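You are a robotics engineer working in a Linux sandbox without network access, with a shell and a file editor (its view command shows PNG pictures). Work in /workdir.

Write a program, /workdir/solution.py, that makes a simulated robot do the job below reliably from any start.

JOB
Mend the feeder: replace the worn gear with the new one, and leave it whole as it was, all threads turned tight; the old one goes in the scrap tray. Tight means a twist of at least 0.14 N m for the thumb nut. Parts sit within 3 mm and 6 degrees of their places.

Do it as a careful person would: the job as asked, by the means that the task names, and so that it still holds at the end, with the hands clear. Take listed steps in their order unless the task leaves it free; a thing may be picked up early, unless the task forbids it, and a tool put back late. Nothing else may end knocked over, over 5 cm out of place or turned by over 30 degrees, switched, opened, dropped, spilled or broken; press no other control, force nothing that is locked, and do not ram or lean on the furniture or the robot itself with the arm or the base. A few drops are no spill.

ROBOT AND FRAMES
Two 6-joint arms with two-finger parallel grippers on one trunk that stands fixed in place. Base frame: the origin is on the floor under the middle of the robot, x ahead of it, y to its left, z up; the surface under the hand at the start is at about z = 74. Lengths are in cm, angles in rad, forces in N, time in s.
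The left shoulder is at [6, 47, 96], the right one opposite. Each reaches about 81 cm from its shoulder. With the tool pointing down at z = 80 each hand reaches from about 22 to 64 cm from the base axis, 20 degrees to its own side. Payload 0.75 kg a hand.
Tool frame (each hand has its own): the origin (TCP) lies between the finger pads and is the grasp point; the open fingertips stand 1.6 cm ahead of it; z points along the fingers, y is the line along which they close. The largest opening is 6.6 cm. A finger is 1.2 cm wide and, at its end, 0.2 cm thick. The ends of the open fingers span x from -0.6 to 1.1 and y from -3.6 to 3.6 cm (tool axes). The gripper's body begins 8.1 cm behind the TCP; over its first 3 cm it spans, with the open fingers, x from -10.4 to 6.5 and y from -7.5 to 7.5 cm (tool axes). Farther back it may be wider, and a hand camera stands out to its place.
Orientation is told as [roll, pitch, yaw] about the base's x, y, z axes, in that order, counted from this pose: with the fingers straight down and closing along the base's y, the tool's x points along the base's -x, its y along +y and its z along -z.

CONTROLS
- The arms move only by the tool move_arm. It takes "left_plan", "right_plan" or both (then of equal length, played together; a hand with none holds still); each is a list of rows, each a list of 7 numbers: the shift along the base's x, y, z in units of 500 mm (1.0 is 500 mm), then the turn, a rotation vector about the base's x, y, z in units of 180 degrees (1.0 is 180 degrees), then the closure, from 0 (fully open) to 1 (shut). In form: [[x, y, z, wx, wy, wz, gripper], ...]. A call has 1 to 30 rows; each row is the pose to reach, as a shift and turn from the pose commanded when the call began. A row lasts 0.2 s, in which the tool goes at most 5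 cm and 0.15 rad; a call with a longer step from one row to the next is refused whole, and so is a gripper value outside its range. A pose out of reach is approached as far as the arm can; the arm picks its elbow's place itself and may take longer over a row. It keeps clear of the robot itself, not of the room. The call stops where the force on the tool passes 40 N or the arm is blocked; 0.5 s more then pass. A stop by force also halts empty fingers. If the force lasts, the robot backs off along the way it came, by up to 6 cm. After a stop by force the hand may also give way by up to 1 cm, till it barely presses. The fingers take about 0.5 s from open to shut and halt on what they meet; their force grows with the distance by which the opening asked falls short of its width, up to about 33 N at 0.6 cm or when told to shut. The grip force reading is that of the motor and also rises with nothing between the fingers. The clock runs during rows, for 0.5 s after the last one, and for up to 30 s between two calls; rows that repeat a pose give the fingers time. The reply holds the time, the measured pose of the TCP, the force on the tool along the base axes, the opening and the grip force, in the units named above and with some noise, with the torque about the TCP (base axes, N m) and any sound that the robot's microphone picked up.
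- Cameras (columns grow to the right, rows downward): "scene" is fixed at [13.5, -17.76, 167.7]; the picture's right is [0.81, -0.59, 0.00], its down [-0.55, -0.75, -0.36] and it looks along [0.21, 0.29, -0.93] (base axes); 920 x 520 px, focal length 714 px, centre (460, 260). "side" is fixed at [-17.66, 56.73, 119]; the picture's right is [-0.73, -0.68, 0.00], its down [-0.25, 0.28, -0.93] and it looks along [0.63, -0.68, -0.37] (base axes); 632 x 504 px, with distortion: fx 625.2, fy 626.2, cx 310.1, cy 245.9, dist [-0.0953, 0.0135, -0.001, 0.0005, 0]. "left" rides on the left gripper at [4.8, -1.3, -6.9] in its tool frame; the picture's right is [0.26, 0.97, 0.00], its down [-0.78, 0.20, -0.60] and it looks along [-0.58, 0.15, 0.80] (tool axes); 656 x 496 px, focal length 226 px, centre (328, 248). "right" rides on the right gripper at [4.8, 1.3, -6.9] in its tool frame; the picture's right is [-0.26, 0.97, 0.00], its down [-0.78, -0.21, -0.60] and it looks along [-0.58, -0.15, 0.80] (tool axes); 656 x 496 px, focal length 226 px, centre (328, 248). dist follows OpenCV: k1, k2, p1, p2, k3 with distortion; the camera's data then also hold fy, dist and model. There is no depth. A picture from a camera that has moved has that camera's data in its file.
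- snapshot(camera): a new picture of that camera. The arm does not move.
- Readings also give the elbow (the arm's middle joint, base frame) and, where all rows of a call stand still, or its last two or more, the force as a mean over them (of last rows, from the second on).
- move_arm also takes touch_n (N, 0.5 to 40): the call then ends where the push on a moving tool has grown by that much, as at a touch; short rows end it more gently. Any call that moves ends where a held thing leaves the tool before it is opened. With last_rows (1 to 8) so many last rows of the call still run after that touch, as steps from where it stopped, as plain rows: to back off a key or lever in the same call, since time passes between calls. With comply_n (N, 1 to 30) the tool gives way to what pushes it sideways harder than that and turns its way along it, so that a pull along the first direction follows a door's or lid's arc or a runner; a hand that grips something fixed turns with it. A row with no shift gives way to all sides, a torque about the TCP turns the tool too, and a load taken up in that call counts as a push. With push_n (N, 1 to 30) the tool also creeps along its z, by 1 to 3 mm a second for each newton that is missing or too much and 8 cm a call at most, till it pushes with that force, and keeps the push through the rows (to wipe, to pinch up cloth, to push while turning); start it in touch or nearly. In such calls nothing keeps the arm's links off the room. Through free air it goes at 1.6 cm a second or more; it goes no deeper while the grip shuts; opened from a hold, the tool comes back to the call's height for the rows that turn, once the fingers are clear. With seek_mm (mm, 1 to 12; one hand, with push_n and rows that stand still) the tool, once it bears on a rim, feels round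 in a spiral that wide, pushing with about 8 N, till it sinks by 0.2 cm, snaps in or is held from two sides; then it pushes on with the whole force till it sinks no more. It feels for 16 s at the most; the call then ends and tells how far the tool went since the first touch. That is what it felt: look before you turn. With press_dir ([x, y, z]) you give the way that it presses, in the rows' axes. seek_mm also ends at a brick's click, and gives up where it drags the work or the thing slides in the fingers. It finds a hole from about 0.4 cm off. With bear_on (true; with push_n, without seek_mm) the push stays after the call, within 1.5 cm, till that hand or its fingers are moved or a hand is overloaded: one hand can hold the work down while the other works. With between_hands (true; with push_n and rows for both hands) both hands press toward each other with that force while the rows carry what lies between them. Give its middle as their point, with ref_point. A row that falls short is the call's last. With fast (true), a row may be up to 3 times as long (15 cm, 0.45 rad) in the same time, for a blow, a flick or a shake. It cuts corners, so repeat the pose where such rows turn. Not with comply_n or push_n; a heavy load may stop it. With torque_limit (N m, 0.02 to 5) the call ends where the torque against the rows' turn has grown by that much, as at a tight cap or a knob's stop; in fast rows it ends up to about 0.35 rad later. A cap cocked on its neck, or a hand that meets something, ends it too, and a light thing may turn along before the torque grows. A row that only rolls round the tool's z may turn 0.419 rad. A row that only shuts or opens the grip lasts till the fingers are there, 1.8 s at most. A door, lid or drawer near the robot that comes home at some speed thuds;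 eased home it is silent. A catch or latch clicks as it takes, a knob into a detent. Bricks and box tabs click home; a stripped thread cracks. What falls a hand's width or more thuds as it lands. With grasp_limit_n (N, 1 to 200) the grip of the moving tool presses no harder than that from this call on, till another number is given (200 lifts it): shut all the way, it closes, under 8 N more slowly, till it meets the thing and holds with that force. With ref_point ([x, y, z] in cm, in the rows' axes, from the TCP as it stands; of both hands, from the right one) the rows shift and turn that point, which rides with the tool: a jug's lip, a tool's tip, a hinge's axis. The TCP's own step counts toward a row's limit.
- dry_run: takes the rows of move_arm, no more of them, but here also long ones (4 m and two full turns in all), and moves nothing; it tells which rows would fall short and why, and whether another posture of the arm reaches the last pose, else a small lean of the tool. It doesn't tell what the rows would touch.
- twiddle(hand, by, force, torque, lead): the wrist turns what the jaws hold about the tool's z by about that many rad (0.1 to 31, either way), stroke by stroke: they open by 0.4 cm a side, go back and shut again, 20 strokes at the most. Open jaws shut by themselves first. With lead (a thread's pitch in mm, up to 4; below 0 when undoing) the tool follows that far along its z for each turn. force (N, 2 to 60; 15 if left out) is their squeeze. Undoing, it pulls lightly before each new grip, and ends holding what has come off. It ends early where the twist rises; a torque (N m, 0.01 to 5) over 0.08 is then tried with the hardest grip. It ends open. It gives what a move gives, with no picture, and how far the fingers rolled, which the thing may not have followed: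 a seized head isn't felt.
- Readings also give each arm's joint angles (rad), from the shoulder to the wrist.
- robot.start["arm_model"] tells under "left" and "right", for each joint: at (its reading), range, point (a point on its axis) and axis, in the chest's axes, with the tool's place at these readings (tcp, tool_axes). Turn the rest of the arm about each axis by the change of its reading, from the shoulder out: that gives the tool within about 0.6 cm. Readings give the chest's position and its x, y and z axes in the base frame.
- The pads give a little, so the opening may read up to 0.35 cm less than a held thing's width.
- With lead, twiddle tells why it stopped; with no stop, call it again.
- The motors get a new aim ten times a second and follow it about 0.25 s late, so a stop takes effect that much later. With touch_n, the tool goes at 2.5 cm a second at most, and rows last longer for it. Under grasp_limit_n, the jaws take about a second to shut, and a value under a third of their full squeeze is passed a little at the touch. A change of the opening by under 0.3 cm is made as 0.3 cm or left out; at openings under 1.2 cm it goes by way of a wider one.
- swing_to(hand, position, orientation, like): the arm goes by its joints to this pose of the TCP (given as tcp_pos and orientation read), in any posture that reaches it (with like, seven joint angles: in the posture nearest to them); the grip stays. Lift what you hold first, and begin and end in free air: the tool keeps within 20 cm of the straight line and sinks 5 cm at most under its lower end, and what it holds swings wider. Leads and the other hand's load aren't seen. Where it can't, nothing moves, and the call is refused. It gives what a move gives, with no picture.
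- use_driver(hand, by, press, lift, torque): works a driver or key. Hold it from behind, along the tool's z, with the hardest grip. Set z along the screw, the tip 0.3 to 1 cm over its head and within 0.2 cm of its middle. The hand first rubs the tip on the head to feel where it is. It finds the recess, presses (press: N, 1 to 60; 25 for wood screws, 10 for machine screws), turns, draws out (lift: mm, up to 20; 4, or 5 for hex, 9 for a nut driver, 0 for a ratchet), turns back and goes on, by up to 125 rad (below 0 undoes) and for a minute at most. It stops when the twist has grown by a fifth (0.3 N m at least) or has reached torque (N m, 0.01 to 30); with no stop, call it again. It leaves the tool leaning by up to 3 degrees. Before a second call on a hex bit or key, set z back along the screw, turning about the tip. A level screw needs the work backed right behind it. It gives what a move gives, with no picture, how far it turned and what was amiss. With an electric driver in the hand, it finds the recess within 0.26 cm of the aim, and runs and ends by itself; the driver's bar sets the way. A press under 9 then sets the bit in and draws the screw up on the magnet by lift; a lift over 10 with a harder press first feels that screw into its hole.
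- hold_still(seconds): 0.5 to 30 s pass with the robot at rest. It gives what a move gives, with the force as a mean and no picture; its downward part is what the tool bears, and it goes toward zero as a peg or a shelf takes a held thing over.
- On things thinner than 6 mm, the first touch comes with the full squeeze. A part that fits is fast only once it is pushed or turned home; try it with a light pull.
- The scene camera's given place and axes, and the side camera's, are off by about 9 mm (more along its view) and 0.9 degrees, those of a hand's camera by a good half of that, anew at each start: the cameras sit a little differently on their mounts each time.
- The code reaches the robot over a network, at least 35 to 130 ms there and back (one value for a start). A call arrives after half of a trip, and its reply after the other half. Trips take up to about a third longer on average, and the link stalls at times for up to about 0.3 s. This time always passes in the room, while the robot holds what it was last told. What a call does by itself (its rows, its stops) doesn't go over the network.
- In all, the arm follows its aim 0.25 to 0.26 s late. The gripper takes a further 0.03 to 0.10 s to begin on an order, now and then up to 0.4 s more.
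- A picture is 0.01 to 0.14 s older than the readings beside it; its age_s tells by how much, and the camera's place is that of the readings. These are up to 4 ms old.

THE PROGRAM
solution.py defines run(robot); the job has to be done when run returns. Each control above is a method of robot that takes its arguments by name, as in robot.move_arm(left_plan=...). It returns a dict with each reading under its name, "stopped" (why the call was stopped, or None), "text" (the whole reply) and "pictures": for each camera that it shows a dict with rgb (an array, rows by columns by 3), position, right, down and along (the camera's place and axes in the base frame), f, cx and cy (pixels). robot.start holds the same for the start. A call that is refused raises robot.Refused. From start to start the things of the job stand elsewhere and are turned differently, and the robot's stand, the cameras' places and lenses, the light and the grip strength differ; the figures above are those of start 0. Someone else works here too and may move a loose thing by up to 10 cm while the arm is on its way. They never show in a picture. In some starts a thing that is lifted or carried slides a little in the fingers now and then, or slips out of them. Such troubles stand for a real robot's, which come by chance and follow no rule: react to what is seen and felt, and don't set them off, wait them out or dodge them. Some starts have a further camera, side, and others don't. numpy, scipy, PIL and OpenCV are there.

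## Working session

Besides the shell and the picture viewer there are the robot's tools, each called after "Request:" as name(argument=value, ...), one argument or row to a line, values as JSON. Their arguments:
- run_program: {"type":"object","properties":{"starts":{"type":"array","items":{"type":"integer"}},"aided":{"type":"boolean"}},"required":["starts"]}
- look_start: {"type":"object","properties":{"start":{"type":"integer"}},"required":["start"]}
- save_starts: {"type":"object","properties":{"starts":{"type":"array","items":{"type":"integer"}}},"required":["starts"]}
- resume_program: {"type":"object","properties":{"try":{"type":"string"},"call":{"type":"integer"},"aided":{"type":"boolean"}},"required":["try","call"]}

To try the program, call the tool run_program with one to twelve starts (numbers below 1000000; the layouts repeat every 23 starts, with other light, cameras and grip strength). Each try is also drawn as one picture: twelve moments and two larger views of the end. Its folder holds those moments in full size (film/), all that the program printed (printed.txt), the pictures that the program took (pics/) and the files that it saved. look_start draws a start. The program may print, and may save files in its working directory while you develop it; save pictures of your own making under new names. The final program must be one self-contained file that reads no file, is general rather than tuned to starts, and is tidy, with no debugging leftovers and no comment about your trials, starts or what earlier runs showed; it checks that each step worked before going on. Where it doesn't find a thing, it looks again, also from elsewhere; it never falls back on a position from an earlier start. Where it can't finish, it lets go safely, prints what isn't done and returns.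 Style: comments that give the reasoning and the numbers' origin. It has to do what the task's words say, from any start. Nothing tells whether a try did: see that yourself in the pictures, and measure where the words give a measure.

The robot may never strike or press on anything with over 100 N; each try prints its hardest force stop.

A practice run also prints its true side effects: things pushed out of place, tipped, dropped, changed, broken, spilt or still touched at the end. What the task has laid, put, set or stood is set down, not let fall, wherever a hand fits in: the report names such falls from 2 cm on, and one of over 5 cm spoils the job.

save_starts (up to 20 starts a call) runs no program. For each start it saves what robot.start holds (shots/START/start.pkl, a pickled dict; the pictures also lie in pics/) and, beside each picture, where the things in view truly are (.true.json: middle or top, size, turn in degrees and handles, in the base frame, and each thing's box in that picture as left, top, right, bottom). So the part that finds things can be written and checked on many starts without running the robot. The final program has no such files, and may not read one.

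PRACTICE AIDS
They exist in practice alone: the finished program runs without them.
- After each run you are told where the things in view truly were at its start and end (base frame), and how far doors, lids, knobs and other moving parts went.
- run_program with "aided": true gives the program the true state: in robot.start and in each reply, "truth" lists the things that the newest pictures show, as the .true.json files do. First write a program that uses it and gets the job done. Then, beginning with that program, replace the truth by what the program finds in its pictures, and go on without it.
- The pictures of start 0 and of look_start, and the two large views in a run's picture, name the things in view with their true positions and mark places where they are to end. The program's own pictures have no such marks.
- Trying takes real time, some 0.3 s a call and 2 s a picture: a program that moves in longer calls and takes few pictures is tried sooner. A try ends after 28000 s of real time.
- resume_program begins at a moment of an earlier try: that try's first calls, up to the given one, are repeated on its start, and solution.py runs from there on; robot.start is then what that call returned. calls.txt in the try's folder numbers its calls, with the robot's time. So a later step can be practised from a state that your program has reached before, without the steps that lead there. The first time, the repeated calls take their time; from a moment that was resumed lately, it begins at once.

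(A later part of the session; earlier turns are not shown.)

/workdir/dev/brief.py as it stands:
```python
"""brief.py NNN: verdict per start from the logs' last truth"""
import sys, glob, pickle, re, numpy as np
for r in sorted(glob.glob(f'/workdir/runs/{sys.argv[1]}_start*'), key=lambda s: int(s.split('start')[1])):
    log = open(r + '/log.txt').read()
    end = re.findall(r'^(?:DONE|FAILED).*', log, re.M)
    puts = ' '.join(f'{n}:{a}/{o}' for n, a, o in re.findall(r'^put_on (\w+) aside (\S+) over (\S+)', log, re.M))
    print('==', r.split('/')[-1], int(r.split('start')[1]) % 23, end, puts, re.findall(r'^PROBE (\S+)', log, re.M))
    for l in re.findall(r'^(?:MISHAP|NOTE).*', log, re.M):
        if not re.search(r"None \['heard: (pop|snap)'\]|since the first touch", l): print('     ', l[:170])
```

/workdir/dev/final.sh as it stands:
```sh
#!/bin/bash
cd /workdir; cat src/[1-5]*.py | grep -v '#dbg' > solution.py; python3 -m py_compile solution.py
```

Request:
run_program(
  starts=[1115,1118,1119,1120,1121,1122,1123,1124,1125,1126,1127,1128],
  aided=true,
)

```text
start 1115: the program ran to its end; ended at 663 s after 611 calls; force stops 0; side effects: none; picture: runs/038_start1115/film.png
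truly, at the start (base frame, cm): new gear middle [31.0, 28.2, 75.4], turned -62.0 degrees; feeder cover middle [46.0, 15.0, 81.6], turned -90.0 degrees; thumb nut middle [46.0, 11.7, 82.7], turned -90.0 degrees; feed wheel middle [46.0, 15.0, 83.2], turned -90.0 degrees; worn gear middle [46.0, 15.0, 80.0], turned -90.0 degrees; scrap tray top [43.5, 4.5, 74.4], turned -119.0 degrees; blue fuse middle [42.5, 45.2, 75.8], turned -90.0 degrees; spares dish middle [31.0, 28.2, 74.6], turned -62.0 degrees; scrap tray middle [43.5, 4.5, 75.1], turned -119.0 degrees; terminal block middle [48.0, 45.2, 75.8], turned -90.0 degrees; red fuse middle [42.5, 50.8, 75.8], turned -90.0 degrees; terminal block middle [48.0, 50.8, 75.8], turned -90.0 degrees; module stand middle [48.0, 48.0, 74.7], turned -90.0 degrees; memory card middle [53.5, 48.0, 76.2], turned -90.0 degrees; fan bridge middle [32.0, 69.0, 74.7], turned -87.0 degrees; feeder leaflet middle [71.1, 22.6, 87.3], turned -86.0 degrees
truly, at the end (base frame, cm): new gear middle [46.0, 15.0, 80.0], turned -62.0 degrees; feeder cover middle [46.0, 15.0, 81.6], turned -90.0 degrees; thumb nut middle [46.0, 11.7, 82.7], turned 167.0 degrees; feed wheel middle [46.0, 15.0, 83.2], turned -89.0 degrees; worn gear middle [43.6, 4.3, 75.4], turned -60.0 degrees; scrap tray top [43.5, 4.4, 74.4], turned -119.0 degrees; blue fuse middle [42.5, 45.2, 75.8], turned -90.0 degrees; red fuse middle [42.5, 50.8, 75.8], turned -90.0 degrees; spares dish middle [31.0, 28.2, 74.6], turned -62.0 degrees; terminal block middle [48.0, 45.2, 75.8], turned -90.0 degrees; terminal block middle [48.0, 50.8, 75.8], turned -90.0 degrees; module stand middle [48.0, 48.0, 74.7], turned -90.0 degrees; memory card middle [53.5, 48.0, 76.2],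 turned -90.0 degrees; fan bridge middle [32.0, 69.0, 74.7], turned -87.0 degrees; printer controller middle [48.5, 69.0, 76.5], turned -90.0 degrees

start 1118: the program ran to its end; ended at 671 s after 629 calls; force stops 0; side effects: none; picture: runs/038_start1118/film.png
truly, at the start (base frame, cm): new gear middle [27.8, 19.8, 75.4], turned -103.0 degrees; feeder cover middle [36.0, 10.0, 81.6], turned -90.0 degrees; thumb nut middle [36.0, 6.7, 82.7], turned -90.0 degrees; feed wheel middle [36.0, 10.0, 83.2], turned -90.0 degrees; worn gear middle [36.0, 10.0, 80.0], turned -90.0 degrees; scrap tray top [37.1, -6.3, 74.4], turned -55.0 degrees; blue fuse middle [32.5, 40.2, 75.8], turned -90.0 degrees; terminal block middle [38.0, 40.2, 75.8], turned -90.0 degrees; memory card middle [43.5, 43.0, 76.2], turned -90.0 degrees; red fuse middle [32.5, 45.8, 75.8], turned -90.0 degrees; terminal block middle [38.0, 45.8, 75.8], turned -90.0 degrees; module stand middle [38.0, 43.0, 74.7], turned -90.0 degrees; scrap tray middle [37.1, -6.3, 75.1], turned -55.0 degrees; spares dish middle [27.8, 19.8, 74.6], turned -103.0 degrees; feeder leaflet middle [59.0, 15.4, 87.3], turned -87.0 degrees; printer controller middle [38.5, 64.0, 76.5], turned -90.0 degrees
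truly, at the end (base frame, cm): new gear middle [36.0, 10.0, 80.0], turned -104.0 degrees; feeder cover middle [36.0, 10.0, 81.6], turned -90.0 degrees; thumb nut middle [36.0, 6.7, 82.7], turned 167.0 degrees; feed wheel middle [36.0, 10.0, 83.2], turned -88.0 degrees; worn gear middle [36.4, -5.1, 75.4], turned -50.0 degrees; scrap tray top [37.1, -6.3, 74.4], turned -55.0 degrees; red fuse middle [32.5, 45.8, 75.8], turned -90.0 degrees; blue fuse middle [32.5, 40.2, 75.8], turned -90.0 degrees; terminal block middle [38.0, 45.8, 75.8], turned -90.0 degrees; terminal block middle [38.0, 40.2, 75.8], turned -90.0 degrees; module stand middle [38.0, 43.0, 74.7], turned -90.0 degrees; memory card middle [43.5, 43.0, 76.2], turned -90.0 degrees; fan bridge middle [22.0, 64.0, 74.7], turned -87.0 degrees; printer controller middle [38.5, 64.0, 76.5], turned -90.0 degrees; spares dish middle [27.7, 19.8, 74.6], turned -103.0 degrees; controller leaflet middle [62.4, 64.0, 87.3], turned -90.0 degrees
Trying again: the feed wheel is not where it was.

start 1119: the program ran to its end; ended at 703 s after 618 calls; force stops 0; side effects: none; picture: runs/038_start1119/film.png
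truly, at the start (base frame, cm): new gear middle [28.1, 27.2, 75.4], turned -78.0 degrees; feeder cover middle [41.0, 15.0, 81.6], turned -90.0 degrees; thumb nut middle [41.0, 11.7, 82.7], turned -90.0 degrees; feed wheel middle [41.0, 15.0, 83.2], turned -90.0 degrees; worn gear middle [41.0, 15.0, 80.0], turned -90.0 degrees; scrap tray top [36.5, -1.5, 74.4], turned -64.0 degrees; spares dish middle [28.1, 27.2, 74.6], turned -78.0 degrees; blue fuse middle [37.5, 45.2, 75.8], turned -90.0 degrees; terminal block middle [43.0, 45.2, 75.8], turned -90.0 degrees; scrap tray middle [36.5, -1.5, 75.1], turned -64.0 degrees; red fuse middle [37.5, 50.8, 75.8], turned -90.0 degrees; module stand middle [43.0, 48.0, 74.7], turned -90.0 degrees; memory card middle [48.5, 48.0, 76.2], turned -90.0 degrees; terminal block middle [43.0, 50.8, 75.8], turned -90.0 degrees; feeder leaflet middle [63.6, 17.1, 87.3], turned -82.0 degrees
truly, at the end (base frame, cm): new gear middle [41.0, 15.0, 80.0], turned -77.0 degrees; feeder cover middle [41.0, 15.0, 81.6], turned -90.0 degrees; thumb nut middle [41.0, 11.7, 82.7], turned 168.0 degrees; feed wheel middle [41.0, 15.0, 83.2], turned -89.0 degrees; worn gear middle [36.4, -1.5, 75.4], turned -89.0 degrees; scrap tray top [36.5, -1.5, 74.4], turned -64.0 degrees; blue fuse middle [37.5, 45.2, 75.8], turned -90.0 degrees; red fuse middle [37.5, 50.8, 75.8], turned -90.0 degrees; terminal block middle [43.0, 45.2, 75.8], turned -90.0 degrees; terminal block middle [43.0, 50.8, 75.8], turned -90.0 degrees; module stand middle [43.0, 48.0, 74.7], turned -90.0 degrees; spares dish middle [28.2, 27.2, 74.6], turned -77.0 degrees; memory card middle [48.5, 48.0, 76.2], turned -90.0 degrees; fan bridge middle [27.0, 69.0, 74.7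], turned -87.0 degrees; printer controller middle [43.5, 69.0, 76.5], turned -90.0 degrees

start 1120: the program ran to its end; ended at 836 s after 733 calls; force stops 0; side effects: none; picture: runs/038_start1120/film.png
truly, at the start (base frame, cm): new gear middle [41.0, 13.2, 75.4], turned -97.0 degrees; feeder cover middle [46.0, -5.0, 81.6], turned -90.0 degrees; thumb nut middle [46.0, -8.3, 82.7], turned -90.0 degrees; feed wheel middle [46.0, -5.0, 83.2], turned -90.0 degrees; worn gear middle [46.0, -5.0, 80.0], turned -90.0 degrees; scrap tray top [36.5, -4.7, 74.4], turned -72.0 degrees; spares dish middle [41.0, 13.2, 74.6], turned -97.0 degrees; blue fuse middle [42.5, 25.2, 75.8], turned -90.0 degrees; scrap tray middle [36.5, -4.7, 75.1], turned -72.0 degrees; terminal block middle [48.0, 25.2, 75.8], turned -90.0 degrees; red fuse middle [42.5, 30.8, 75.8], turned -90.0 degrees; module stand middle [48.0, 28.0, 74.7], turned -90.0 degrees; terminal block middle [48.0, 30.8, 75.8], turned -90.0 degrees; memory card middle [53.5, 28.0, 76.2], turned -90.0 degrees; feeder leaflet middle [67.7, -7.6, 87.3], turned -76.0 degrees
truly, at the end (base frame, cm): new gear middle [46.0, -5.0, 80.0], turned -100.0 degrees; feeder cover middle [46.1, -5.0, 81.6], turned -90.0 degrees; thumb nut middle [46.0, -8.3, 82.7], turned 93.0 degrees; feed wheel middle [46.0, -5.0, 83.2], turned -90.0 degrees; worn gear middle [36.6, -4.5, 75.4], turned -152.0 degrees; scrap tray top [36.5, -4.7, 74.4], turned -72.0 degrees; red fuse middle [42.5, 30.8, 75.8], turned -90.0 degrees; blue fuse middle [42.5, 25.2, 75.8], turned -90.0 degrees; terminal block middle [48.0, 30.8, 75.8], turned -90.0 degrees; module stand middle [48.0, 28.0, 74.7], turned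 -90.0 degrees; terminal block middle [48.0, 25.2, 75.8], turned -90.0 degrees; memory card middle [53.5, 28.0, 76.2], turned -90.0 degrees; spares dish middle [41.0, 13.3, 74.6], turned -97.0 degrees
Trying again: the new gear is not where it was.

start 1121: the program ran to its end; ended at 808 s after 707 calls; force stops 0; side effects: none; picture: runs/038_start1121/film.png
truly, at the start (base frame, cm): new gear middle [32.7, 19.2, 75.4], turned -60.0 degrees; feeder cover middle [41.0, 10.0, 81.6], turned -90.0 degrees; thumb nut middle [41.0, 6.7, 82.7], turned -90.0 degrees; feed wheel middle [41.0, 10.0, 83.2], turned -90.0 degrees; worn gear middle [41.0, 10.0, 80.0], turned -90.0 degrees; scrap tray top [45.5, -1.1, 74.4], turned -65.0 degrees; scrap tray middle [45.5, -1.1, 75.1], turned -65.0 degrees; spares dish middle [32.7, 19.2, 74.6], turned -60.0 degrees; feeder leaflet middle [66.4, 12.4, 87.3], turned -90.0 degrees; blue fuse middle [37.5, 40.2, 75.8], turned -90.0 degrees; terminal block middle [43.0, 40.2, 75.8], turned -90.0 degrees; red fuse middle [37.5, 45.8, 75.8], turned -90.0 degrees
truly, at the end (base frame, cm): new gear middle [41.0, 10.0, 80.0], turned -59.0 degrees; feeder cover middle [41.0, 10.0, 81.6], turned -90.0 degrees; thumb nut middle [41.0, 6.7, 82.7], turned -165.0 degrees; feed wheel middle [41.0, 10.0, 83.2], turned -104.0 degrees; worn gear middle [44.8, -0.3, 75.4], turned -105.0 degrees; scrap tray top [45.5, -1.1, 74.4], turned -65.0 degrees; red fuse middle [37.5, 45.8, 75.8], turned -90.0 degrees; blue fuse middle [37.5, 40.2, 75.8], turned -90.0 degrees; terminal block middle [43.0, 45.8, 75.8], turned -90.0 degrees; terminal block middle [43.0, 40.2, 75.8], turned -90.0 degrees; module stand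 middle [43.0, 43.0, 74.7], turned -90.0 degrees; memory card middle [48.5, 43.0, 76.2], turned -90.0 degrees; fan bridge middle [27.0, 64.0, 74.7], turned -87.0 degrees; spares dish middle [32.7, 19.1, 74.6], turned -60.0 degrees; printer controller middle [43.5, 64.0, 76.5], turned -90.0 degrees
Trying again: the thumb nut slipped out of the fingers.
Trying again: the thumb nut is not where it was.
Trying again: the thumb nut is not where it was.
Trying again: the thumb nut is not where it was.

start 1122: the program ran to its end; ended at 712 s after 678 calls; force stops 0; side effects: none; picture: runs/038_start1122/film.png
truly, at the start (base frame, cm): new gear middle [44.9, 24.4, 75.4], turned -72.0 degrees; feeder cover middle [46.0, 10.0, 81.6], turned -90.0 degrees; thumb nut middle [46.0, 6.7, 82.7], turned -90.0 degrees; feed wheel middle [46.0, 10.0, 83.2], turned -90.0 degrees; worn gear middle [46.0, 10.0, 80.0], turned -90.0 degrees; scrap tray top [49.6, -5.3, 74.4], turned -122.0 degrees; blue fuse middle [42.5, 40.2, 75.8], turned -90.0 degrees; spares dish middle [44.9, 24.4, 74.6], turned -72.0 degrees; terminal block middle [48.0, 40.2, 75.8], turned -90.0 degrees; red fuse middle [42.5, 45.8, 75.8], turned -90.0 degrees; terminal block middle [48.0, 45.8, 75.8], turned -90.0 degrees; module stand middle [48.0, 43.0, 74.7], turned -90.0 degrees; memory card middle [53.5, 43.0, 76.2], turned -90.0 degrees; scrap tray middle [49.6, -5.3, 75.1], turned -122.0 degrees; feeder leaflet middle [70.7, 17.4, 87.3], turned -87.0 degrees
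truly, at the end (base frame, cm): new gear middle [46.0, 10.0, 80.0], turned -72.0 degrees; feeder cover middle [46.1, 10.0, 81.6], turned -90.0 degrees; thumb nut middle [46.0, 6.7, 82.7], turned -148.0 degrees; feed wheel middle [46.0, 10.0, 83.2], turned -94.0 degrees; worn gear middle [48.7, -6.0, 75.4], turned -98.0 degrees; scrap tray top [49.7, -5.2, 74.4], turned -122.0 degrees; red fuse middle [42.5, 45.8, 75.8], turned -90.0 degrees; blue fuse middle [42.5, 40.2, 75.8], turned -90.0 degrees; terminal block middle [48.0, 45.8, 75.8], turned -90.0 degrees; terminal block middle [48.0, 40.2, 75.8], turned -90.0 degrees; fan bridge middle [32.0, 64.0, 74.7], turned -87.0 degrees; module stand middle [48.0, 43.0, 74.7], turned -90.0 degrees; memory card middle [53.5, 43.0, 76.2], turned -90.0 degrees; spares dish middle [44.9, 24.4, 74.6], turned -72.0 degrees; printer controller middle [48.5, 64.0, 76.5], turned -90.0 degrees

start 1123: the program ran to its end; ended at 698 s after 633 calls; force stops 0; side effects: none; picture: runs/038_start1123/film.png
truly, at the start (base frame, cm): new gear middle [35.1, 22.7, 75.4], turned -53.0 degrees; feeder cover middle [46.0, 10.0, 81.6], turned -90.0 degrees; thumb nut middle [46.0, 6.7, 82.7], turned -90.0 degrees; feed wheel middle [46.0, 10.0, 83.2], turned -90.0 degrees; worn gear middle [46.0, 10.0, 80.0], turned -90.0 degrees; scrap tray top [33.5, 7.7, 74.4], turned 58.0 degrees; scrap tray middle [33.5, 7.7, 75.1], turned 58.0 degrees; blue fuse middle [42.5, 40.2, 75.8], turned -90.0 degrees; terminal block middle [48.0, 40.2, 75.8], turned -90.0 degrees; red fuse middle [42.5, 45.8, 75.8], turned -90.0 degrees; terminal block middle [48.0, 45.8, 75.8], turned -90.0 degrees; memory card middle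 [53.5, 43.0, 76.2], turned -90.0 degrees; module stand middle [48.0, 43.0, 74.7], turned -90.0 degrees; spares dish middle [35.1, 22.7, 74.6], turned -53.0 degrees; feeder leaflet middle [64.0, 9.2, 87.3], turned -92.0 degrees; printer controller middle [48.5, 64.0, 76.5], turned -90.0 degrees
truly, at the end (base frame, cm): new gear middle [46.0, 10.0, 80.0], turned -53.0 degrees; feeder cover middle [46.1, 10.0, 81.6], turned -90.0 degrees; thumb nut middle [46.0, 6.7, 82.7], turned 130.0 degrees; feed wheel middle [46.0, 10.0, 83.2], turned -90.0 degrees; worn gear middle [33.4, 7.5, 75.4], turned -90.0 degrees; scrap tray top [33.5, 7.7, 74.4], turned 58.0 degrees; red fuse middle [42.5, 45.8, 75.8], turned -90.0 degrees; blue fuse middle [42.5, 40.2, 75.8], turned -90.0 degrees; terminal block middle [48.0, 45.8, 75.8], turned -90.0 degrees; terminal block middle [48.0, 40.2, 75.8], turned -90.0 degrees; module stand middle [48.0, 43.0, 74.7], turned -90.0 degrees; spares dish middle [35.1, 22.7, 74.6], turned -53.0 degrees; memory card middle [53.5, 43.0, 76.2], turned -90.0 degrees; printer controller middle [48.5, 64.0, 76.5], turned -90.0 degrees

start 1124: the program ran to its end; ended at 665 s after 644 calls; force stops 0; side effects: none; picture: runs/038_start1124/film.png
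truly, at the start (base frame, cm): new gear middle [35.3, 14.2, 75.4], turned -120.0 degrees; feeder cover middle [46.0, 10.0, 81.6], turned -90.0 degrees; thumb nut middle [46.0, 6.7, 82.7], turned -90.0 degrees; feed wheel middle [46.0, 10.0, 83.2], turned -90.0 degrees; worn gear middle [46.0, 10.0, 80.0], turned -90.0 degrees; scrap tray top [51.8, -1.9, 74.4], turned -93.0 degrees; spares dish middle [35.3, 14.2, 74.6], turned -120.0 degrees; scrap tray middle [51.8, -1.9, 75.1], turned -93.0 degrees; blue fuse middle [42.5, 40.2, 75.8], turned -90.0 degrees; terminal block middle [48.0, 40.2, 75.8], turned -90.0 degrees; red fuse middle [42.5, 45.8, 75.8], turned -90.0 degrees; module stand middle [48.0, 43.0, 74.7], turned -90.0 degrees; terminal block middle [48.0, 45.8, 75.8], turned -90.0 degrees; memory card middle [53.5, 43.0, 76.2], turned -90.0 degrees; feeder leaflet middle [68.6, 2.8, 87.3], turned -91.0 degrees
truly, at the end (base frame, cm): new gear middle [46.0, 10.0, 80.0], turned -119.0 degrees; feeder cover middle [46.0, 10.0, 81.6], turned -90.0 degrees; thumb nut middle [46.0, 6.7, 82.7], turned -157.0 degrees; feed wheel middle [46.0, 10.0, 83.2], turned -90.0 degrees; worn gear middle [50.7, -2.8, 75.4], turned -104.0 degrees; scrap tray top [51.8, -1.9, 74.4], turned -93.0 degrees; red fuse middle [42.5, 45.8, 75.8], turned -90.0 degrees; blue fuse middle [42.5, 40.2, 75.8], turned -90.0 degrees; fan bridge middle [32.0, 64.0, 74.7], turned -87.0 degrees; terminal block middle [48.0, 45.8, 75.8], turned -90.0 degrees; terminal block middle [48.0, 40.2, 75.8], turned -90.0 degrees; module stand middle [48.0, 43.0, 74.7], turned -90.0 degrees; memory card middle [53.5, 43.0, 76.2], turned -90.0 degrees; printer controller middle [48.5, 64.0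, 76.5], turned -90.0 degrees; spares dish middle [35.3, 14.2, 74.6], turned -120.0 degrees

start 1125: the program ran to its end; ended at 835 s after 649 calls; force stops 0; side effects: ff nut on the floor; picture: runs/038_start1125/film.png
truly, at the start (base frame, cm): new gear middle [45.1, 16.6, 75.4], turned -121.0 degrees; feeder cover middle [46.0, 5.0, 81.6], turned -90.0 degrees; thumb nut middle [46.0, 1.7, 82.7], turned -90.0 degrees; feed wheel middle [46.0, 5.0, 83.2], turned -90.0 degrees; worn gear middle [46.0, 5.0, 80.0], turned -90.0 degrees; scrap tray top [32.7, -4.5, 74.4], turned -102.0 degrees; scrap tray middle [32.7, -4.5, 75.1], turned -102.0 degrees; spares dish middle [45.1, 16.6, 74.6], turned -121.0 degrees; feeder leaflet middle [67.9, -0.1, 87.3], turned -95.0 degrees; blue fuse middle [42.5, 35.2, 75.8], turned -90.0 degrees; terminal block middle [48.0, 35.2, 75.8], turned -90.0 degrees; red fuse middle [42.5, 40.8, 75.8], turned -90.0 degrees; terminal block middle [48.0, 40.8, 75.8], turned -90.0 degrees; module stand middle [48.0, 38.0, 74.7], turned -90.0 degrees
truly, at the end (base frame, cm): new gear middle [46.0, 5.0, 80.0], turned -121.0 degrees; feeder cover middle [46.0, 5.0, 81.6], turned -90.0 degrees; thumb nut middle [412.7, -237.6, 0.7], turned -53.0 degrees; feed wheel middle [33.7, 7.9, 74.8], turned -90.0 degrees; worn gear middle [32.8, -4.4, 75.4], turned -90.0 degrees; scrap tray top [32.8, -4.6, 74.4], turned -102.0 degrees; red fuse middle [42.5, 40.8, 75.8], turned -90.0 degrees; blue fuse middle [42.5, 35.2, 75.8], turned -90.0 degrees; fan bridge middle [32.0, 59.0, 74.7], turned -87.0 degrees; terminal block middle [48.0, 40.8, 75.8], turned -90.0 degrees; terminal block middle [48.0, 35.2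, 75.8], turned -90.0 degrees; module stand middle [48.0, 38.0, 74.7], turned -90.0 degrees; memory card middle [53.5, 38.0, 76.2], turned -90.0 degrees; printer controller middle [48.5, 59.0, 76.5], turned -90.0 degrees; spares dish middle [45.1, 16.5, 74.6], turned -121.0 degrees; stepper driver middle [43.5, 76.6, 75.7], turned -86.0 degrees
Trying again: the fingers have no proper hold of the thumb nut.
Trying again: the thumb nut is not where it was.
Trying again: the thumb nut is not where it was.
Trying again: the thumb nut is not where it was.
Trying again: the thumb nut is not where it was.
Trying again: the thumb nut is not where it was.
Trying again: the thumb nut is not where it was.
Trying again: the thumb nut is not where it was.
Trying again: the thumb nut is not where it was.
Trying again: the thumb nut is not to be seen.
Trying again: the thumb nut is not where it was.
Trying again: the thumb nut is not where it was.
Not finished: all tries to put on the thumb nut have failed.
Not done: put on the thumb nut; fasten the thumb nut; put on the feed wheel; fasten the feed wheel

start 1126: the program ran to its end; ended at 641 s after 629 calls; force stops 0; side effects: none; picture: runs/038_start1126/film.png
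truly, at the start (base frame, cm): new gear middle [33.4, 16.1, 75.4], turned -73.0 degrees; feeder cover middle [46.0, 10.0, 81.6], turned -90.0 degrees; thumb nut middle [46.0, 6.7, 82.7], turned -90.0 degrees; feed wheel middle [46.0, 10.0, 83.2], turned -90.0 degrees; worn gear middle [46.0, 10.0, 80.0], turned -90.0 degrees; scrap tray top [50.2, -1.9, 74.4], turned 55.0 degrees; scrap tray middle [50.2, -1.9, 75.1], turned 55.0 degrees; spares dish middle [33.4, 16.1, 74.6], turned -73.0 degrees; blue fuse middle [42.5, 40.2, 75.8], turned -90.0 degrees; terminal block middle [48.0, 40.2, 75.8], turned -90.0 degrees
truly, at the end (base frame, cm): new gear middle [46.0, 10.0, 80.0], turned -69.0 degrees; feeder cover middle [46.0, 10.0, 81.6], turned -90.0 degrees; thumb nut middle [46.0, 6.7, 82.7], turned -179.0 degrees; feed wheel middle [46.0, 10.0, 83.2], turned -90.0 degrees; worn gear middle [49.4, -1.0, 75.4], turned 172.0 degrees; scrap tray top [50.3, -2.0, 74.4], turned 55.0 degrees; red fuse middle [42.5, 45.8, 75.8], turned -90.0 degrees; blue fuse middle [42.5, 40.2, 75.8], turned -90.0 degrees; terminal block middle [48.0, 45.8, 75.8], turned -90.0 degrees; terminal block middle [48.0, 40.2, 75.8], turned -90.0 degrees; module stand middle [48.0, 43.0, 74.7], turned -90.0 degrees; fan bridge middle [32.0, 64.0, 74.7], turned -87.0 degrees; memory card middle [53.5, 43.0, 76.2], turned -90.0 degrees; spares dish middle [33.4, 16.1, 74.6], turned -73.0 degrees; printer controller middle [48.5, 64.0, 76.5], turned -90.0 degrees

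start 1127: the program ran to its end; ended at 774 s after 660 calls; force stops 0; side effects: none; picture: runs/038_start1127/film.png
truly, at the start (base frame, cm): new gear middle [28.9, 13.4, 75.4], turned -53.0 degrees; feeder cover middle [41.0, 5.0, 81.6], turned -90.0 degrees; thumb nut middle [41.0, 1.7, 82.7], turned -90.0 degrees; feed wheel middle [41.0, 5.0, 83.2], turned -90.0 degrees; worn gear middle [41.0, 5.0, 80.0], turned -90.0 degrees; scrap tray top [41.4, -10.9, 74.4], turned -109.0 degrees; scrap tray middle [41.4, -10.9, 75.1], turned -109.0 degrees; blue fuse middle [37.5, 35.2, 75.8], turned -90.0 degrees; spares dish middle [28.9, 13.4, 74.6], turned -53.0 degrees; terminal block middle [43.0, 35.2, 75.8], turned -90.0 degrees; red fuse middle [37.5, 40.8, 75.8], turned -90.0 degrees; module stand middle [43.0, 38.0, 74.7], turned -90.0 degrees; terminal block middle [43.0, 40.8, 75.8], turned -90.0 degrees; memory card middle [48.5, 38.0, 76.2], turned -90.0 degrees; feeder leaflet middle [62.1, 1.6, 87.3], turned -91.0 degrees
truly, at the end (base frame, cm): new gear middle [41.0, 5.0, 80.0], turned -56.0 degrees; feeder cover middle [41.0, 5.0, 81.6], turned -91.0 degrees; thumb nut middle [41.0, 1.7, 82.7], turned -177.0 degrees; feed wheel middle [41.0, 5.0, 83.2], turned -91.0 degrees; worn gear middle [41.5, -10.8, 75.4], turned -81.0 degrees; scrap tray top [41.5, -10.8, 74.4], turned -109.0 degrees; red fuse middle [37.5, 40.8, 75.8], turned -90.0 degrees; blue fuse middle [37.5, 35.2, 75.8], turned -90.0 degrees; terminal block middle [43.0, 40.8, 75.8], turned -90.0 degrees; fan bridge middle [27.0, 59.0, 74.7], turned -87.0 degrees; terminal block middle [43.0, 35.2, 75.8], turned -90.0 degrees; module stand middle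 [43.0, 38.0, 74.7], turned -90.0 degrees; memory card middle [48.5, 38.0, 76.2], turned -90.0 degrees; printer controller middle [43.5, 59.0, 76.5], turned -90.0 degrees; spares dish middle [28.9, 13.4, 74.6], turned -53.0 degrees; stepper driver middle [38.5, 76.6, 75.7], turned -86.0 degrees

start 1128: the program ran to its end; ended at 694 s after 671 calls; force stops 0; side effects: none; picture: runs/038_start1128/film.png
truly, at the start (base frame, cm): new gear middle [54.4, 24.4, 75.4], turned -99.0 degrees; feeder cover middle [51.0, 10.0, 81.6], turned -90.0 degrees; thumb nut middle [51.0, 6.7, 82.7], turned -90.0 degrees; feed wheel middle [51.0, 10.0, 83.2], turned -90.0 degrees; worn gear middle [51.0, 10.0, 80.0], turned -90.0 degrees; scrap tray top [39.7, 18.2, 74.4], turned 70.0 degrees; blue fuse middle [47.5, 40.2, 75.8], turned -90.0 degrees; scrap tray middle [39.7, 18.2, 75.1], turned 70.0 degrees; terminal block middle [53.0, 40.2, 75.8], turned -90.0 degrees; red fuse middle [47.5, 45.8, 75.8], turned -90.0 degrees; spares dish middle [54.4, 24.4, 74.6], turned -99.0 degrees; terminal block middle [53.0, 45.8, 75.8], turned -90.0 degrees; module stand middle [53.0, 43.0, 74.7], turned -90.0 degrees; memory card middle [58.5, 43.0, 76.2], turned -90.0 degrees
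truly, at the end (base frame, cm): new gear middle [51.0, 10.0, 80.0], turned -100.0 degrees; feeder cover middle [50.9, 10.0, 81.6], turned -90.0 degrees; thumb nut middle [51.0, 6.7, 82.7], turned -175.0 degrees; feed wheel middle [51.0, 10.0, 83.2], turned -87.0 degrees; worn gear middle [39.7, 18.1, 75.4], turned -88.0 degrees; scrap tray top [39.7, 18.2, 74.4], turned 70.0 degrees; red fuse middle [47.5, 45.8, 75.8], turned -90.0 degrees; blue fuse middle [47.5, 40.2, 75.8], turned -90.0 degrees; fan bridge middle [37.0, 64.0, 74.7], turned -87.0 degrees; terminal block middle [53.0, 45.8, 75.8], turned -90.0 degrees; terminal block middle [53.0, 40.2, 75.8], turned -90.0 degrees; module stand middle [53.0, 43.0, 74.7], turned -90.0 degrees; memory card middle [58.5, 43.0, 76.2], turned -90.0 degrees; scrap tray middle [39.7, 18.2, 75.1], turned 70.0 degrees; printer controller middle [53.5, 64.0, 76.5], turned -90.0 degrees; spares dish middle [54.5, 24.4, 74.6], turned -99.0 degrees
```

```bash
cd /workdir; dev/final.sh; python3 dev/brief.py 038 | cut -c1-200; awk '/^MOVE put on nut/{c++} c==1' runs/038_start1125/log.txt | grep -vE "^   way|^fixed" | cut -c1-190 | head -120
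```

```text
== 038_start1115 11 ['DONE #611'] new:0.08/-0.06 cover:0.03/-0.00 nut:0.03/-0.02 wheel:0.06/-0.04 ['0.25']
== 038_start1118 14 ['DONE #629'] new:0.09/-0.02 cover:0.05/-0.01 nut:0.07/0.05 wheel:0.06/0.04 ['0.21']
      MISHAP the feed wheel is not where it was #546
== 038_start1119 15 ['DONE #618'] new:0.05/-0.00 cover:0.08/1.64 cover:0.03/0.06 nut:0.05/0.33 nut:0.07/0.12 wheel:0.05/0.02 ['0.27']
== 038_start1120 16 ['DONE #733'] new:0.26/4.35 new:0.00/-0.04 cover:0.10/1.56 cover:0.06/0.04 nut:0.21/0.39 nut:0.07/-0.06 wheel:0.20/0.85 wheel:0.08/-0.01 ['0.23']
      MISHAP the new gear is not where it was #298
== 038_start1121 17 ['DONE #707'] new:0.17/4.38 new:0.04/0.08 cover:0.03/0.04 nut:0.04/0.00 wheel:0.01/0.01 ['0.31']
      NOTE 137 left stopped in row 8 (left hand): the held thing left the tool; the commanded pose is now the measured one ['stopped in row 8 (left hand): the held thing left t
      MISHAP the thumb nut slipped out of the fingers #137
      MISHAP the thumb nut is not where it was #334
      MISHAP the thumb nut is not where it was #421
      MISHAP the thumb nut is not where it was #433
== 038_start1122 18 ['DONE #678'] new:0.06/-0.03 cover:0.07/-0.03 nut:0.04/-0.03 wheel:0.02/0.01 ['0.25']
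== 038_start1123 19 ['DONE #633'] new:0.02/0.06 cover:0.05/-0.01 nut:0.03/0.20 wheel:0.03/0.76 wheel:0.06/0.13 ['0.23']
== 038_start1124 20 ['DONE #644'] new:0.10/-0.10 cover:0.05/-0.04 nut:0.06/0.00 wheel:0.05/-0.01 ['0.18']
== 038_start1125 21 ['FAILED all tries to put on the thumb nut have failed'] new:0.13/-0.10 cover:0.06/-0.03 nut:0.15/-0.25 []
      NOTE 462 left None ['heard: thud']
      NOTE 463 left None ['heard: thud, thud']
      MISHAP the fingers have no proper hold of the thumb nut #472
      MISHAP the thumb nut is not where it was #501
      MISHAP the thumb nut is not where it was #513
      MISHAP the thumb nut is not where it was #529
      MISHAP the thumb nut is not where it was #541
      MISHAP the thumb nut is not where it was #554
      MISHAP the thumb nut is not where it was #569
      MISHAP the thumb nut is not where it was #582
      MISHAP the thumb nut is not where it was #597
      MISHAP the thumb nut is not to be seen #612
      MISHAP the thumb nut is not where it was #624
      MISHAP the thumb nut is not where it was #642
== 038_start1126 22 ['DONE #629'] new:0.09/-0.06 cover:0.02/0.09 nut:0.05/-0.00 wheel:0.03/0.02 ['0.21']
== 038_start1127 0 ['DONE #660'] new:0.12/1.91 new:0.13/-0.12 cover:0.04/0.00 nut:0.05/-0.03 wheel:0.08/-0.12 ['0.20']
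== 038_start1128 1 ['DONE #671'] new:0.11/-0.15 cover:0.07/-0.02 nut:0.17/-0.23 wheel:0.26/0.96 wheel:0.06/0.15 ['0.18']
MOVE put on nut #393
stance nut yaw -89.87 lean 0.00 to axis 0.00 room 2.15 cost 0.00
PIC k032_nut_pick_up
spot nut 1.51 tilt 0.00 [-11.4    9.12  -0.1 ] moved [-0.08  0.07 -0.05]
      TRUE nut [-11.3    9.2    0.01] est-true [-0.1  -0.08 -0.11] yaw -166.00 tilt 0 est tilt 0.00
   step #398 p [-11.3    8.84   4.1 ] off [ 0.1  -0.04] lean [-0.3  0.5] B 2.2 F [ 1 -1] tw 0.02 w 3.22 q2 1.71 lead [  2  -3 -10  -2   7   4]
   step #399 p [-11.52   9.07   3.57] off [-0.12  0.2 ] lean [ 0.3 -0.2] B 3.5 F [-3  4] tw -0.07 w 3.22 q2 1.71 lead [ 1 -5 -7  1 -8  3]
   step #400 p [-11.36   8.86   3.1 ] off [ 0.04 -0.01] lean [-0.2  0.2] B 3.3 F [0 1] tw -0.03 w 3.22 q2 1.71 lead [ 1 -3 -9  3  0  1]
   step #401 p [-11.34   8.82   2.61] off [ 0.06 -0.05] lean [-0.2  0.3] B 2.4 F [-1  2] tw 0.00 w 3.22 q2 1.71 lead [ 1 -4 -8  3  1  2]
   step #402 p [-11.52   8.91   2.14] off [-0.11  0.03] lean [0.2 0. ] B 2.7 F [-3  2] tw 0.03 w 3.22 q2 1.71 lead [ 0 -5 -8  0 -4  2]
PIC k033_nut_pick_up
spot nut 1.55 tilt 0.00 [-11.43   9.09  -0.08] moved [-0.02 -0.03  0.02]
      TRUE nut [-11.3    9.2    0.01] est-true [-0.13 -0.11 -0.09] yaw -166.00 tilt 0 est tilt 0.00
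   step #404 p [-11.51   8.89   1.81] off [-0.08  0.04] lean [0.3 0. ] B 1.9 F [-1  1] tw 0.05 w 3.22 q2 1.71 lead [ 0 -6 -7 -2 -6  3]
   step #405 p [-11.35   8.74   1.55] off [ 0.08 -0.1 ] lean [-0.2  0.4] B 2.7 F [0 0] tw -0.02 w 3.22 q2 1.71 lead [ 0 -5 -8 -1  2  3]
   step #406 p [-11.29   8.71   1.3 ] off [ 0.13 -0.13] lean [-0.3  0.6] B 3.3 F [ 1 -1] tw 0.00 w 3.22 q2 1.71 lead [ 1 -4 -7 -2  7  3]
   step #407 p [-11.5    8.89   0.87] off [-0.08  0.05] lean [0.2 0.1] B 1.9 F [0 1] tw -0.02 w 3.22 q2 1.71 lead [ 0 -7 -7 -2  2  3]
   step #408 p [-11.51   8.92   0.51] off [-0.08  0.08] lean [ 0.2 -0. ] B 3.1 F [-2  1] tw 0.00 w 3.22 q2 1.71 lead [ 0 -9 -7 -2 -1  2]
   step #409 p [-11.51   8.92   0.49] off [-0.08  0.08] lean [ 0.2 -0. ] B 1.7 F [-1  2] tw 0.03 w 3.22 q2 1.71 lead [ 0 -9 -7 -2 -4  2]
   step #410 p [-11.35   8.79   0.49] off [ 0.08 -0.06] lean [-0.2  0.3] B 2.2 F [ 0 -1] tw 0.02 w 3.22 q2 1.71 lead [ 0 -9 -5 -1 -1  4]
shut #411 p [-11.38   8.83   0.49] off [ 0.05 -0.01] lean [-0.1  0.2] B 2.2 F [-1  2] tw 0.03 w 2.04 q2 1.71 lead [ 0 -9 -6  0 -2  2]
   step #412 p [-11.37   9.12   0.31] off [0.01 0.03] lean [-0.1 -0. ] B -4.5 F [ 4 -4] tw -0.03 w 2.04 q2 1.71 lead [  1 -34  -6   0  -1   3]
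   step #413 p [-11.36   9.1    0.74] off [0.02 0.01] lean [-0.2  0.1] B -4.0 F [ 2 -2] tw -0.02 w 2.04 q2 1.72 lead [  1 -33  -8   1   2   4]
held nut 0.82 51 [  0.05   0.    -0.02  -0.23   0.73 -16.61] | 0.82 51 [  0.05   0.    -0.02  -0.23   0.74 -16.62]
      TRUE nut [-0.1  -3.3  11.11] est-true [ 0.02 -0.14 -0.3 ] yaw -166.00 tilt 4 est tilt 3.67
PIC k034_nut_put_on
   step #416 p [-0.03 -3.55 10.51] off [-0.04 -0.25] lean [-2.5  2.6] B 2.4 F [-2  0] tw 0.08 w 2.04 q2 0.44 lead [ -5 -25  22  -1 -17  -6]
   step #417 p [-0.28 -3.1   8.96] off [-0.29  0.2 ] lean [-1.6  1.5] B -1.5 F [ 6 -7] tw 0.05 w 2.04 q2 0.48 lead [ -6 -21  -4   2  -5  -8]
held nut 0.87 54 [ 0.05  0.01 -0.05 -0.22  0.84 -0.81] | 0.89 55 [ 0.04  0.   -0.04  0.04  0.84 -0.2 ]
      TRUE nut [-0.3  -2.9   9.21] est-true [-0.01 -0.15 -0.2 ] yaw -180.00 tilt 3 est tilt 2.24
PIC k035_nut_put_on
   step #419 p [-0.03 -3.    9.65] off [-0.03  0.3 ] lean [-2.3  1.2] B -0.5 F [-8  7] tw 0.11 w 2.04 q2 0.47 lead [ -3 -21 -15   1  -5  -7]
   step #420 p [ 0.15 -3.31  9.77] off [ 0.14 -0.01] lean [-2.7  2. ] B 1.5 F [ 1 -2] tw 0.06 w 2.04 q2 0.46 lead [ -2  -6 -18   0   3  -3]
   step #421 p [ 0.04 -3.26  9.32] off [0.04 0.04] lean [-2.3  1.7] B 1.6 F [-8  8] tw 0.06 w 2.04 q2 0.46 lead [ -2 -15  -6   1  -6   0]
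   step #422 p [ 0.01 -3.24  8.99] off [-0.    0.06] lean [-2.2  1.7] B 2.7 F [-8  8] tw 0.01 w 2.04 q2 0.47 lead [ -2 -13  -9   2  -6  -2]
   step #423 p [ 0.01 -3.25  8.62] off [-0.    0.05] lean [-2.   1.6] B 1.6 F [-11  11] tw 0.06 w 2.04 q2 0.47 lead [ -2 -21   3   1 -13  -2]
   step #424 p [-0.02 -3.4   8.29] off [-0.03 -0.1 ] lean [-2.1  2. ] B 3.3 F [-6  6] tw 0.07 w 2.07 q2 0.48 lead [ -2 -12  -2  -1  -5  -2]
   step #425 p [-0.01 -3.41  8.29] off [-0.02 -0.11] lean [-2.1  2. ] B 6.1 F [ 2 -3] tw 0.11 w 2.07 q2 0.48 lead [ -2 -12   6  -4 -12  -3]
   step #426 p [-0.01 -3.41  8.29] off [-0.02 -0.11] lean [-2.1  2. ] B 8.2 F [-1  0] tw 0.04 w 2.07 q2 0.48 lead [ -2 -11  12  -6 -17  -3]
held nut 0.86 54 [-0.01  0.02  0.05  0.24  1.9  -1.53] | 0.86 54 [-0.02  0.02  0.06  0.56  1.82 -0.84]
      TRUE nut [ 0.   -3.3   8.51] est-true [-0.03 -0.15 -0.26] yaw 177.00 tilt 0 est tilt 2.46
PIC k036_nut_off_pin
put_on nut aside 0.15 over -0.25
open #429 p [-0.19 -3.66  8.9 ] off  lean [-1.2  3.4] B 0.6 F [-9  9] tw 0.01 w 3.28 q2 0.48 lead [  1 -23  -8   0  -7   1]
   step #430 p [-0.08 -3.79  9.57] off [ 0.11 -0.13] lean [-1.5  3.7] B -2.3 F [ 6 -6] tw -0.03 w 3.28 q2 0.46 lead [  0 -33  -1   1  -6   1]
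   step #431 p [-0.17 -3.66  9.5 ] off [0.02 0.  ] lean [-1.2  3.5] B -3.6 F [ 10 -11] tw -0.07 w 3.28 q2 0.46 lead [  1 -36 -12   0   4   0]
   step #432 p [-0.15 -3.69 10.39] off [ 0.03 -0.03] lean [-1.3  3.6] B -0.2 F [-5  6] tw -0.07 w 3.28 q2 0.43 lead [  1 -37   5   1 -10   0]
PIC k037_nut_put_on
sits nut 1.62 48 [-0.04 -0.03 -0.11]
      TRUE nut [ 0.   -3.3   8.51] est-true [-0.04 -0.04 -0.12] yaw 177.00 tilt 0 est tilt 1.09
MOVE fasten nut #434
PIC k038_nut_reach_for
   step #439 p [ 0.05 -3.22 11.62] off [0.04 0.08] lean [-2.6  3. ] B 1.5 F [-8  8] tw -0.10 w 3.28 q2 0.47 lead [  2 -16  -6   2  -6   2]
   step #440 p [ 0.17 -3.35 11.18] off [ 0.16 -0.05] lean [-2.9  3.3] B 2.9 F [0 0] tw -0.08 w 3.28 q2 0.48 lead [  2 -15  -1   5  -2   3]
   step #441 p [-0.09 -3.14 10.08] off [-0.1   0.16] lean [-2.2  2.7] B 1.8 F [-8  8] tw -0.07 w 3.28 q2 0.52 lead [  2 -17 -12   5   0   3]
PIC k039_nut_reach_for
   step #445 p [-0.19 -3.18  9.29] off [-0.2   0.12] lean [-1.7  2.4] B 2.7 F [-11  12] tw -0.04 w 3.28 q2 0.51 lead [  1 -20   0   0 -10   3]
   step #446 p [-0.05 -3.32  8.8 ] off [-0.06 -0.02] lean [-1.9  2.7] B 2.9 F [-9  9] tw -0.03 w 3.28 q2 0.51 lead [  1 -17   0  -2  -5   4]
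   step #447 p [-0.13 -3.18  8.19] off [-0.14  0.12] lean [-1.7  2.3] B -4.4 F [ 14 -15] tw 0.05 w 3.28 q2 0.53 lead [  1 -35 -19  -3  10   5]
   step #448 p [ 0.15 -3.49 10.11] off [ 0.14 -0.19] lean [-2.4  3.1] B 2.3 F [-11  12] tw -0.03 w 3.28 q2 0.47 lead [  1 -34  22  -2 -19   3]
   step #449 p [-0.15 -3.17  7.97] off [-0.15  0.13] lean [-1.7  2.2] B 0.6 F [ 4 -4] tw 0.02 w 3.28 q2 0.53 lead [  0 -21  -7  -2   3   2]
   step #450 p [-0.2  -3.02  8.22] off [-0.21  0.28] lean [-1.5  1.8] B -2.8 F [ 2 -3] tw -0.05 w 3.28 q2 0.53 lead [  0 -31 -25  -1   9   3]
   step #451 p [-0.05 -3.14  9.19] off [-0.06  0.16] lean [-1.8  2.2] B -0.9 F [-5  5] tw -0.07 w 3.28 q2 0.50 lead [  1 -20 -37  -1  12   3]
   step #452 p [-0.05 -3.19  8.99] off [-0.06  0.11] lean [-2.   2.3] B -0.6 F [-5  6] tw -0.03 w 3.28 q2 0.50 lead [  0 -12 -46   2  18   2]
shut #453 p [-0.06 -3.23  9.35] off [-0.07  0.07] lean [-2.   2.3] B 1.4 F [-2  2] tw -0.11 w 2.04 q2 0.50 lead [  0 -10 -38   2   9   2]
   step #454 p [ 0.03 -3.31  9.72] off [ 0.09 -0.08] lean [-2.2  2.6] B 1.4 F [-10  12] tw -0.07 w 2.04 q2 0.49 lead [  0  -9 -25   2   2   2]
  screw #455 38.77 tw 0.05 over 0.00 w 2.04 B 1.3 z 9.82
  screw #456 37.77 tw 0.09 over 0.02 w 2.04 B 0.4 z 9.85
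  screw #457 36.77 tw 0.08 over 0.00 w 2.04 B 1.5 z 9.91
  screw #458 35.77 tw 0.09 over 0.00 w 2.04 B 2.5 z 9.79
  screw #459 34.77 tw 0.04 over -0.04 w 2.04 B 2.3 z 9.76
  screw #460 34.06 tw 0.09 over 0.00 w 2.04 B 2.4 z 9.63
NOTE 462 left None ['heard: thud']
NOTE 463 left None ['heard: thud, thud']
   step #465 p [-0.12 -3.29  8.62] off [-0.12  0.01] lean [-1.8  2.4] B -2.4 F [  9 -10] tw -0.08 w 3.25 q2 0.51 lead [  0 -25 -13   0   2   3]
   step #466 p [-0.16 -3.2   8.5 ] off [-0.16  0.1 ] lean [-1.8  2.4] B -5.2 F [ 12 -13] tw 0.02 w 3.25 q2 0.52 lead [  0 -26 -37  -3  17   2]
   step #467 p [-0.11 -3.23  8.97] off [-0.12  0.07] lean [-1.8  2.4] B -4.1 F [0 0] tw -0.02 w 3.25 q2 0.51 lead [  0 -31 -35  -4  11   3]
   step #468 p [ 0.19 -3.43  9.81] off [ 0.18 -0.13] lean [-2.5  2.7] B 2.6 F [-10  12] tw -0.01 w 3.25 q2 0.46 lead [  0 -23  12   0 -18   3]
   step #469 p [ 0.14 -3.4   8.49] off [ 0.13 -0.1 ] lean [-2.3  2.6] B 0.6 F [ 6 -5] tw -0.06 w 3.25 q2 0.50 lead [  0 -23   8   0  -5   2]
   step #470 p [-0.08 -3.17  8.46] off [-0.08  0.13] lean [-1.7  2. ] B -1.1 F [-1  2] tw -0.07 w 3.25 q2 0.50 lead [  0 -35   1   0  -6   2]
   step #471 p [-0.04 -3.2   8.86] off [-0.04  0.1 ] lean [-1.9  2. ] B -0.3 F [ 0 -1] tw -0.02 w 3.25 q2 0.48 lead [  0 -35   5   3 -12   0]
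shut #472 p [-0.03 -3.2   8.37] off [-0.04  0.1 ] lean [-1.9  2.1] B -2.7 F [ 12 -12] tw -0.04 w 0.42 q2 0.51 lead [  0 -32 -18   2  10   2]
MISHAP the fingers have no proper hold of the thumb nut #472
MOVE get clear of nut #472
   step #474 p [-0.24 -2.97  8.55] off [-0.16  0.17] lean [-1.4  1.6] B -3.5 F [1 1] tw -0.04 w 3.22 q2 0.51 lead [  0 -33 -31   2   8   1]
   step #475 p [ 0.02 -3.28 10.05] off [ 0.1  -0.14] lean [-2.1  2.4] B 0.4 F [-8  8] tw -0.08 w 3.22 q2 0.46 lead [  0 -27  -7   1  -7   1]
PIC k040_nut_recover
sits nut 0.23 10 [ 0.04  0.   -0.14]
      TRUE nut [ 366.7  -242.6   -73.99] est-true [-366.65  239.3    81.85] yaw -53.00 tilt 180 est tilt 0.56
MOVE find nut #481
PIC k041_scene
gone []
sight nut ['0.57 [-14.35   0.85]', '0.55 [-6.65  8.96]', '0.55 [-6.71  8.98]', '0.53 [-6.64  8.98]', '0.52 [-4.85 13.57]']
      TRUE nut [ 366.7  -242.6   -73.99] est-true [-380.56  243.72   73.99] yaw -53.00 tilt 180 est tilt 0.00
```

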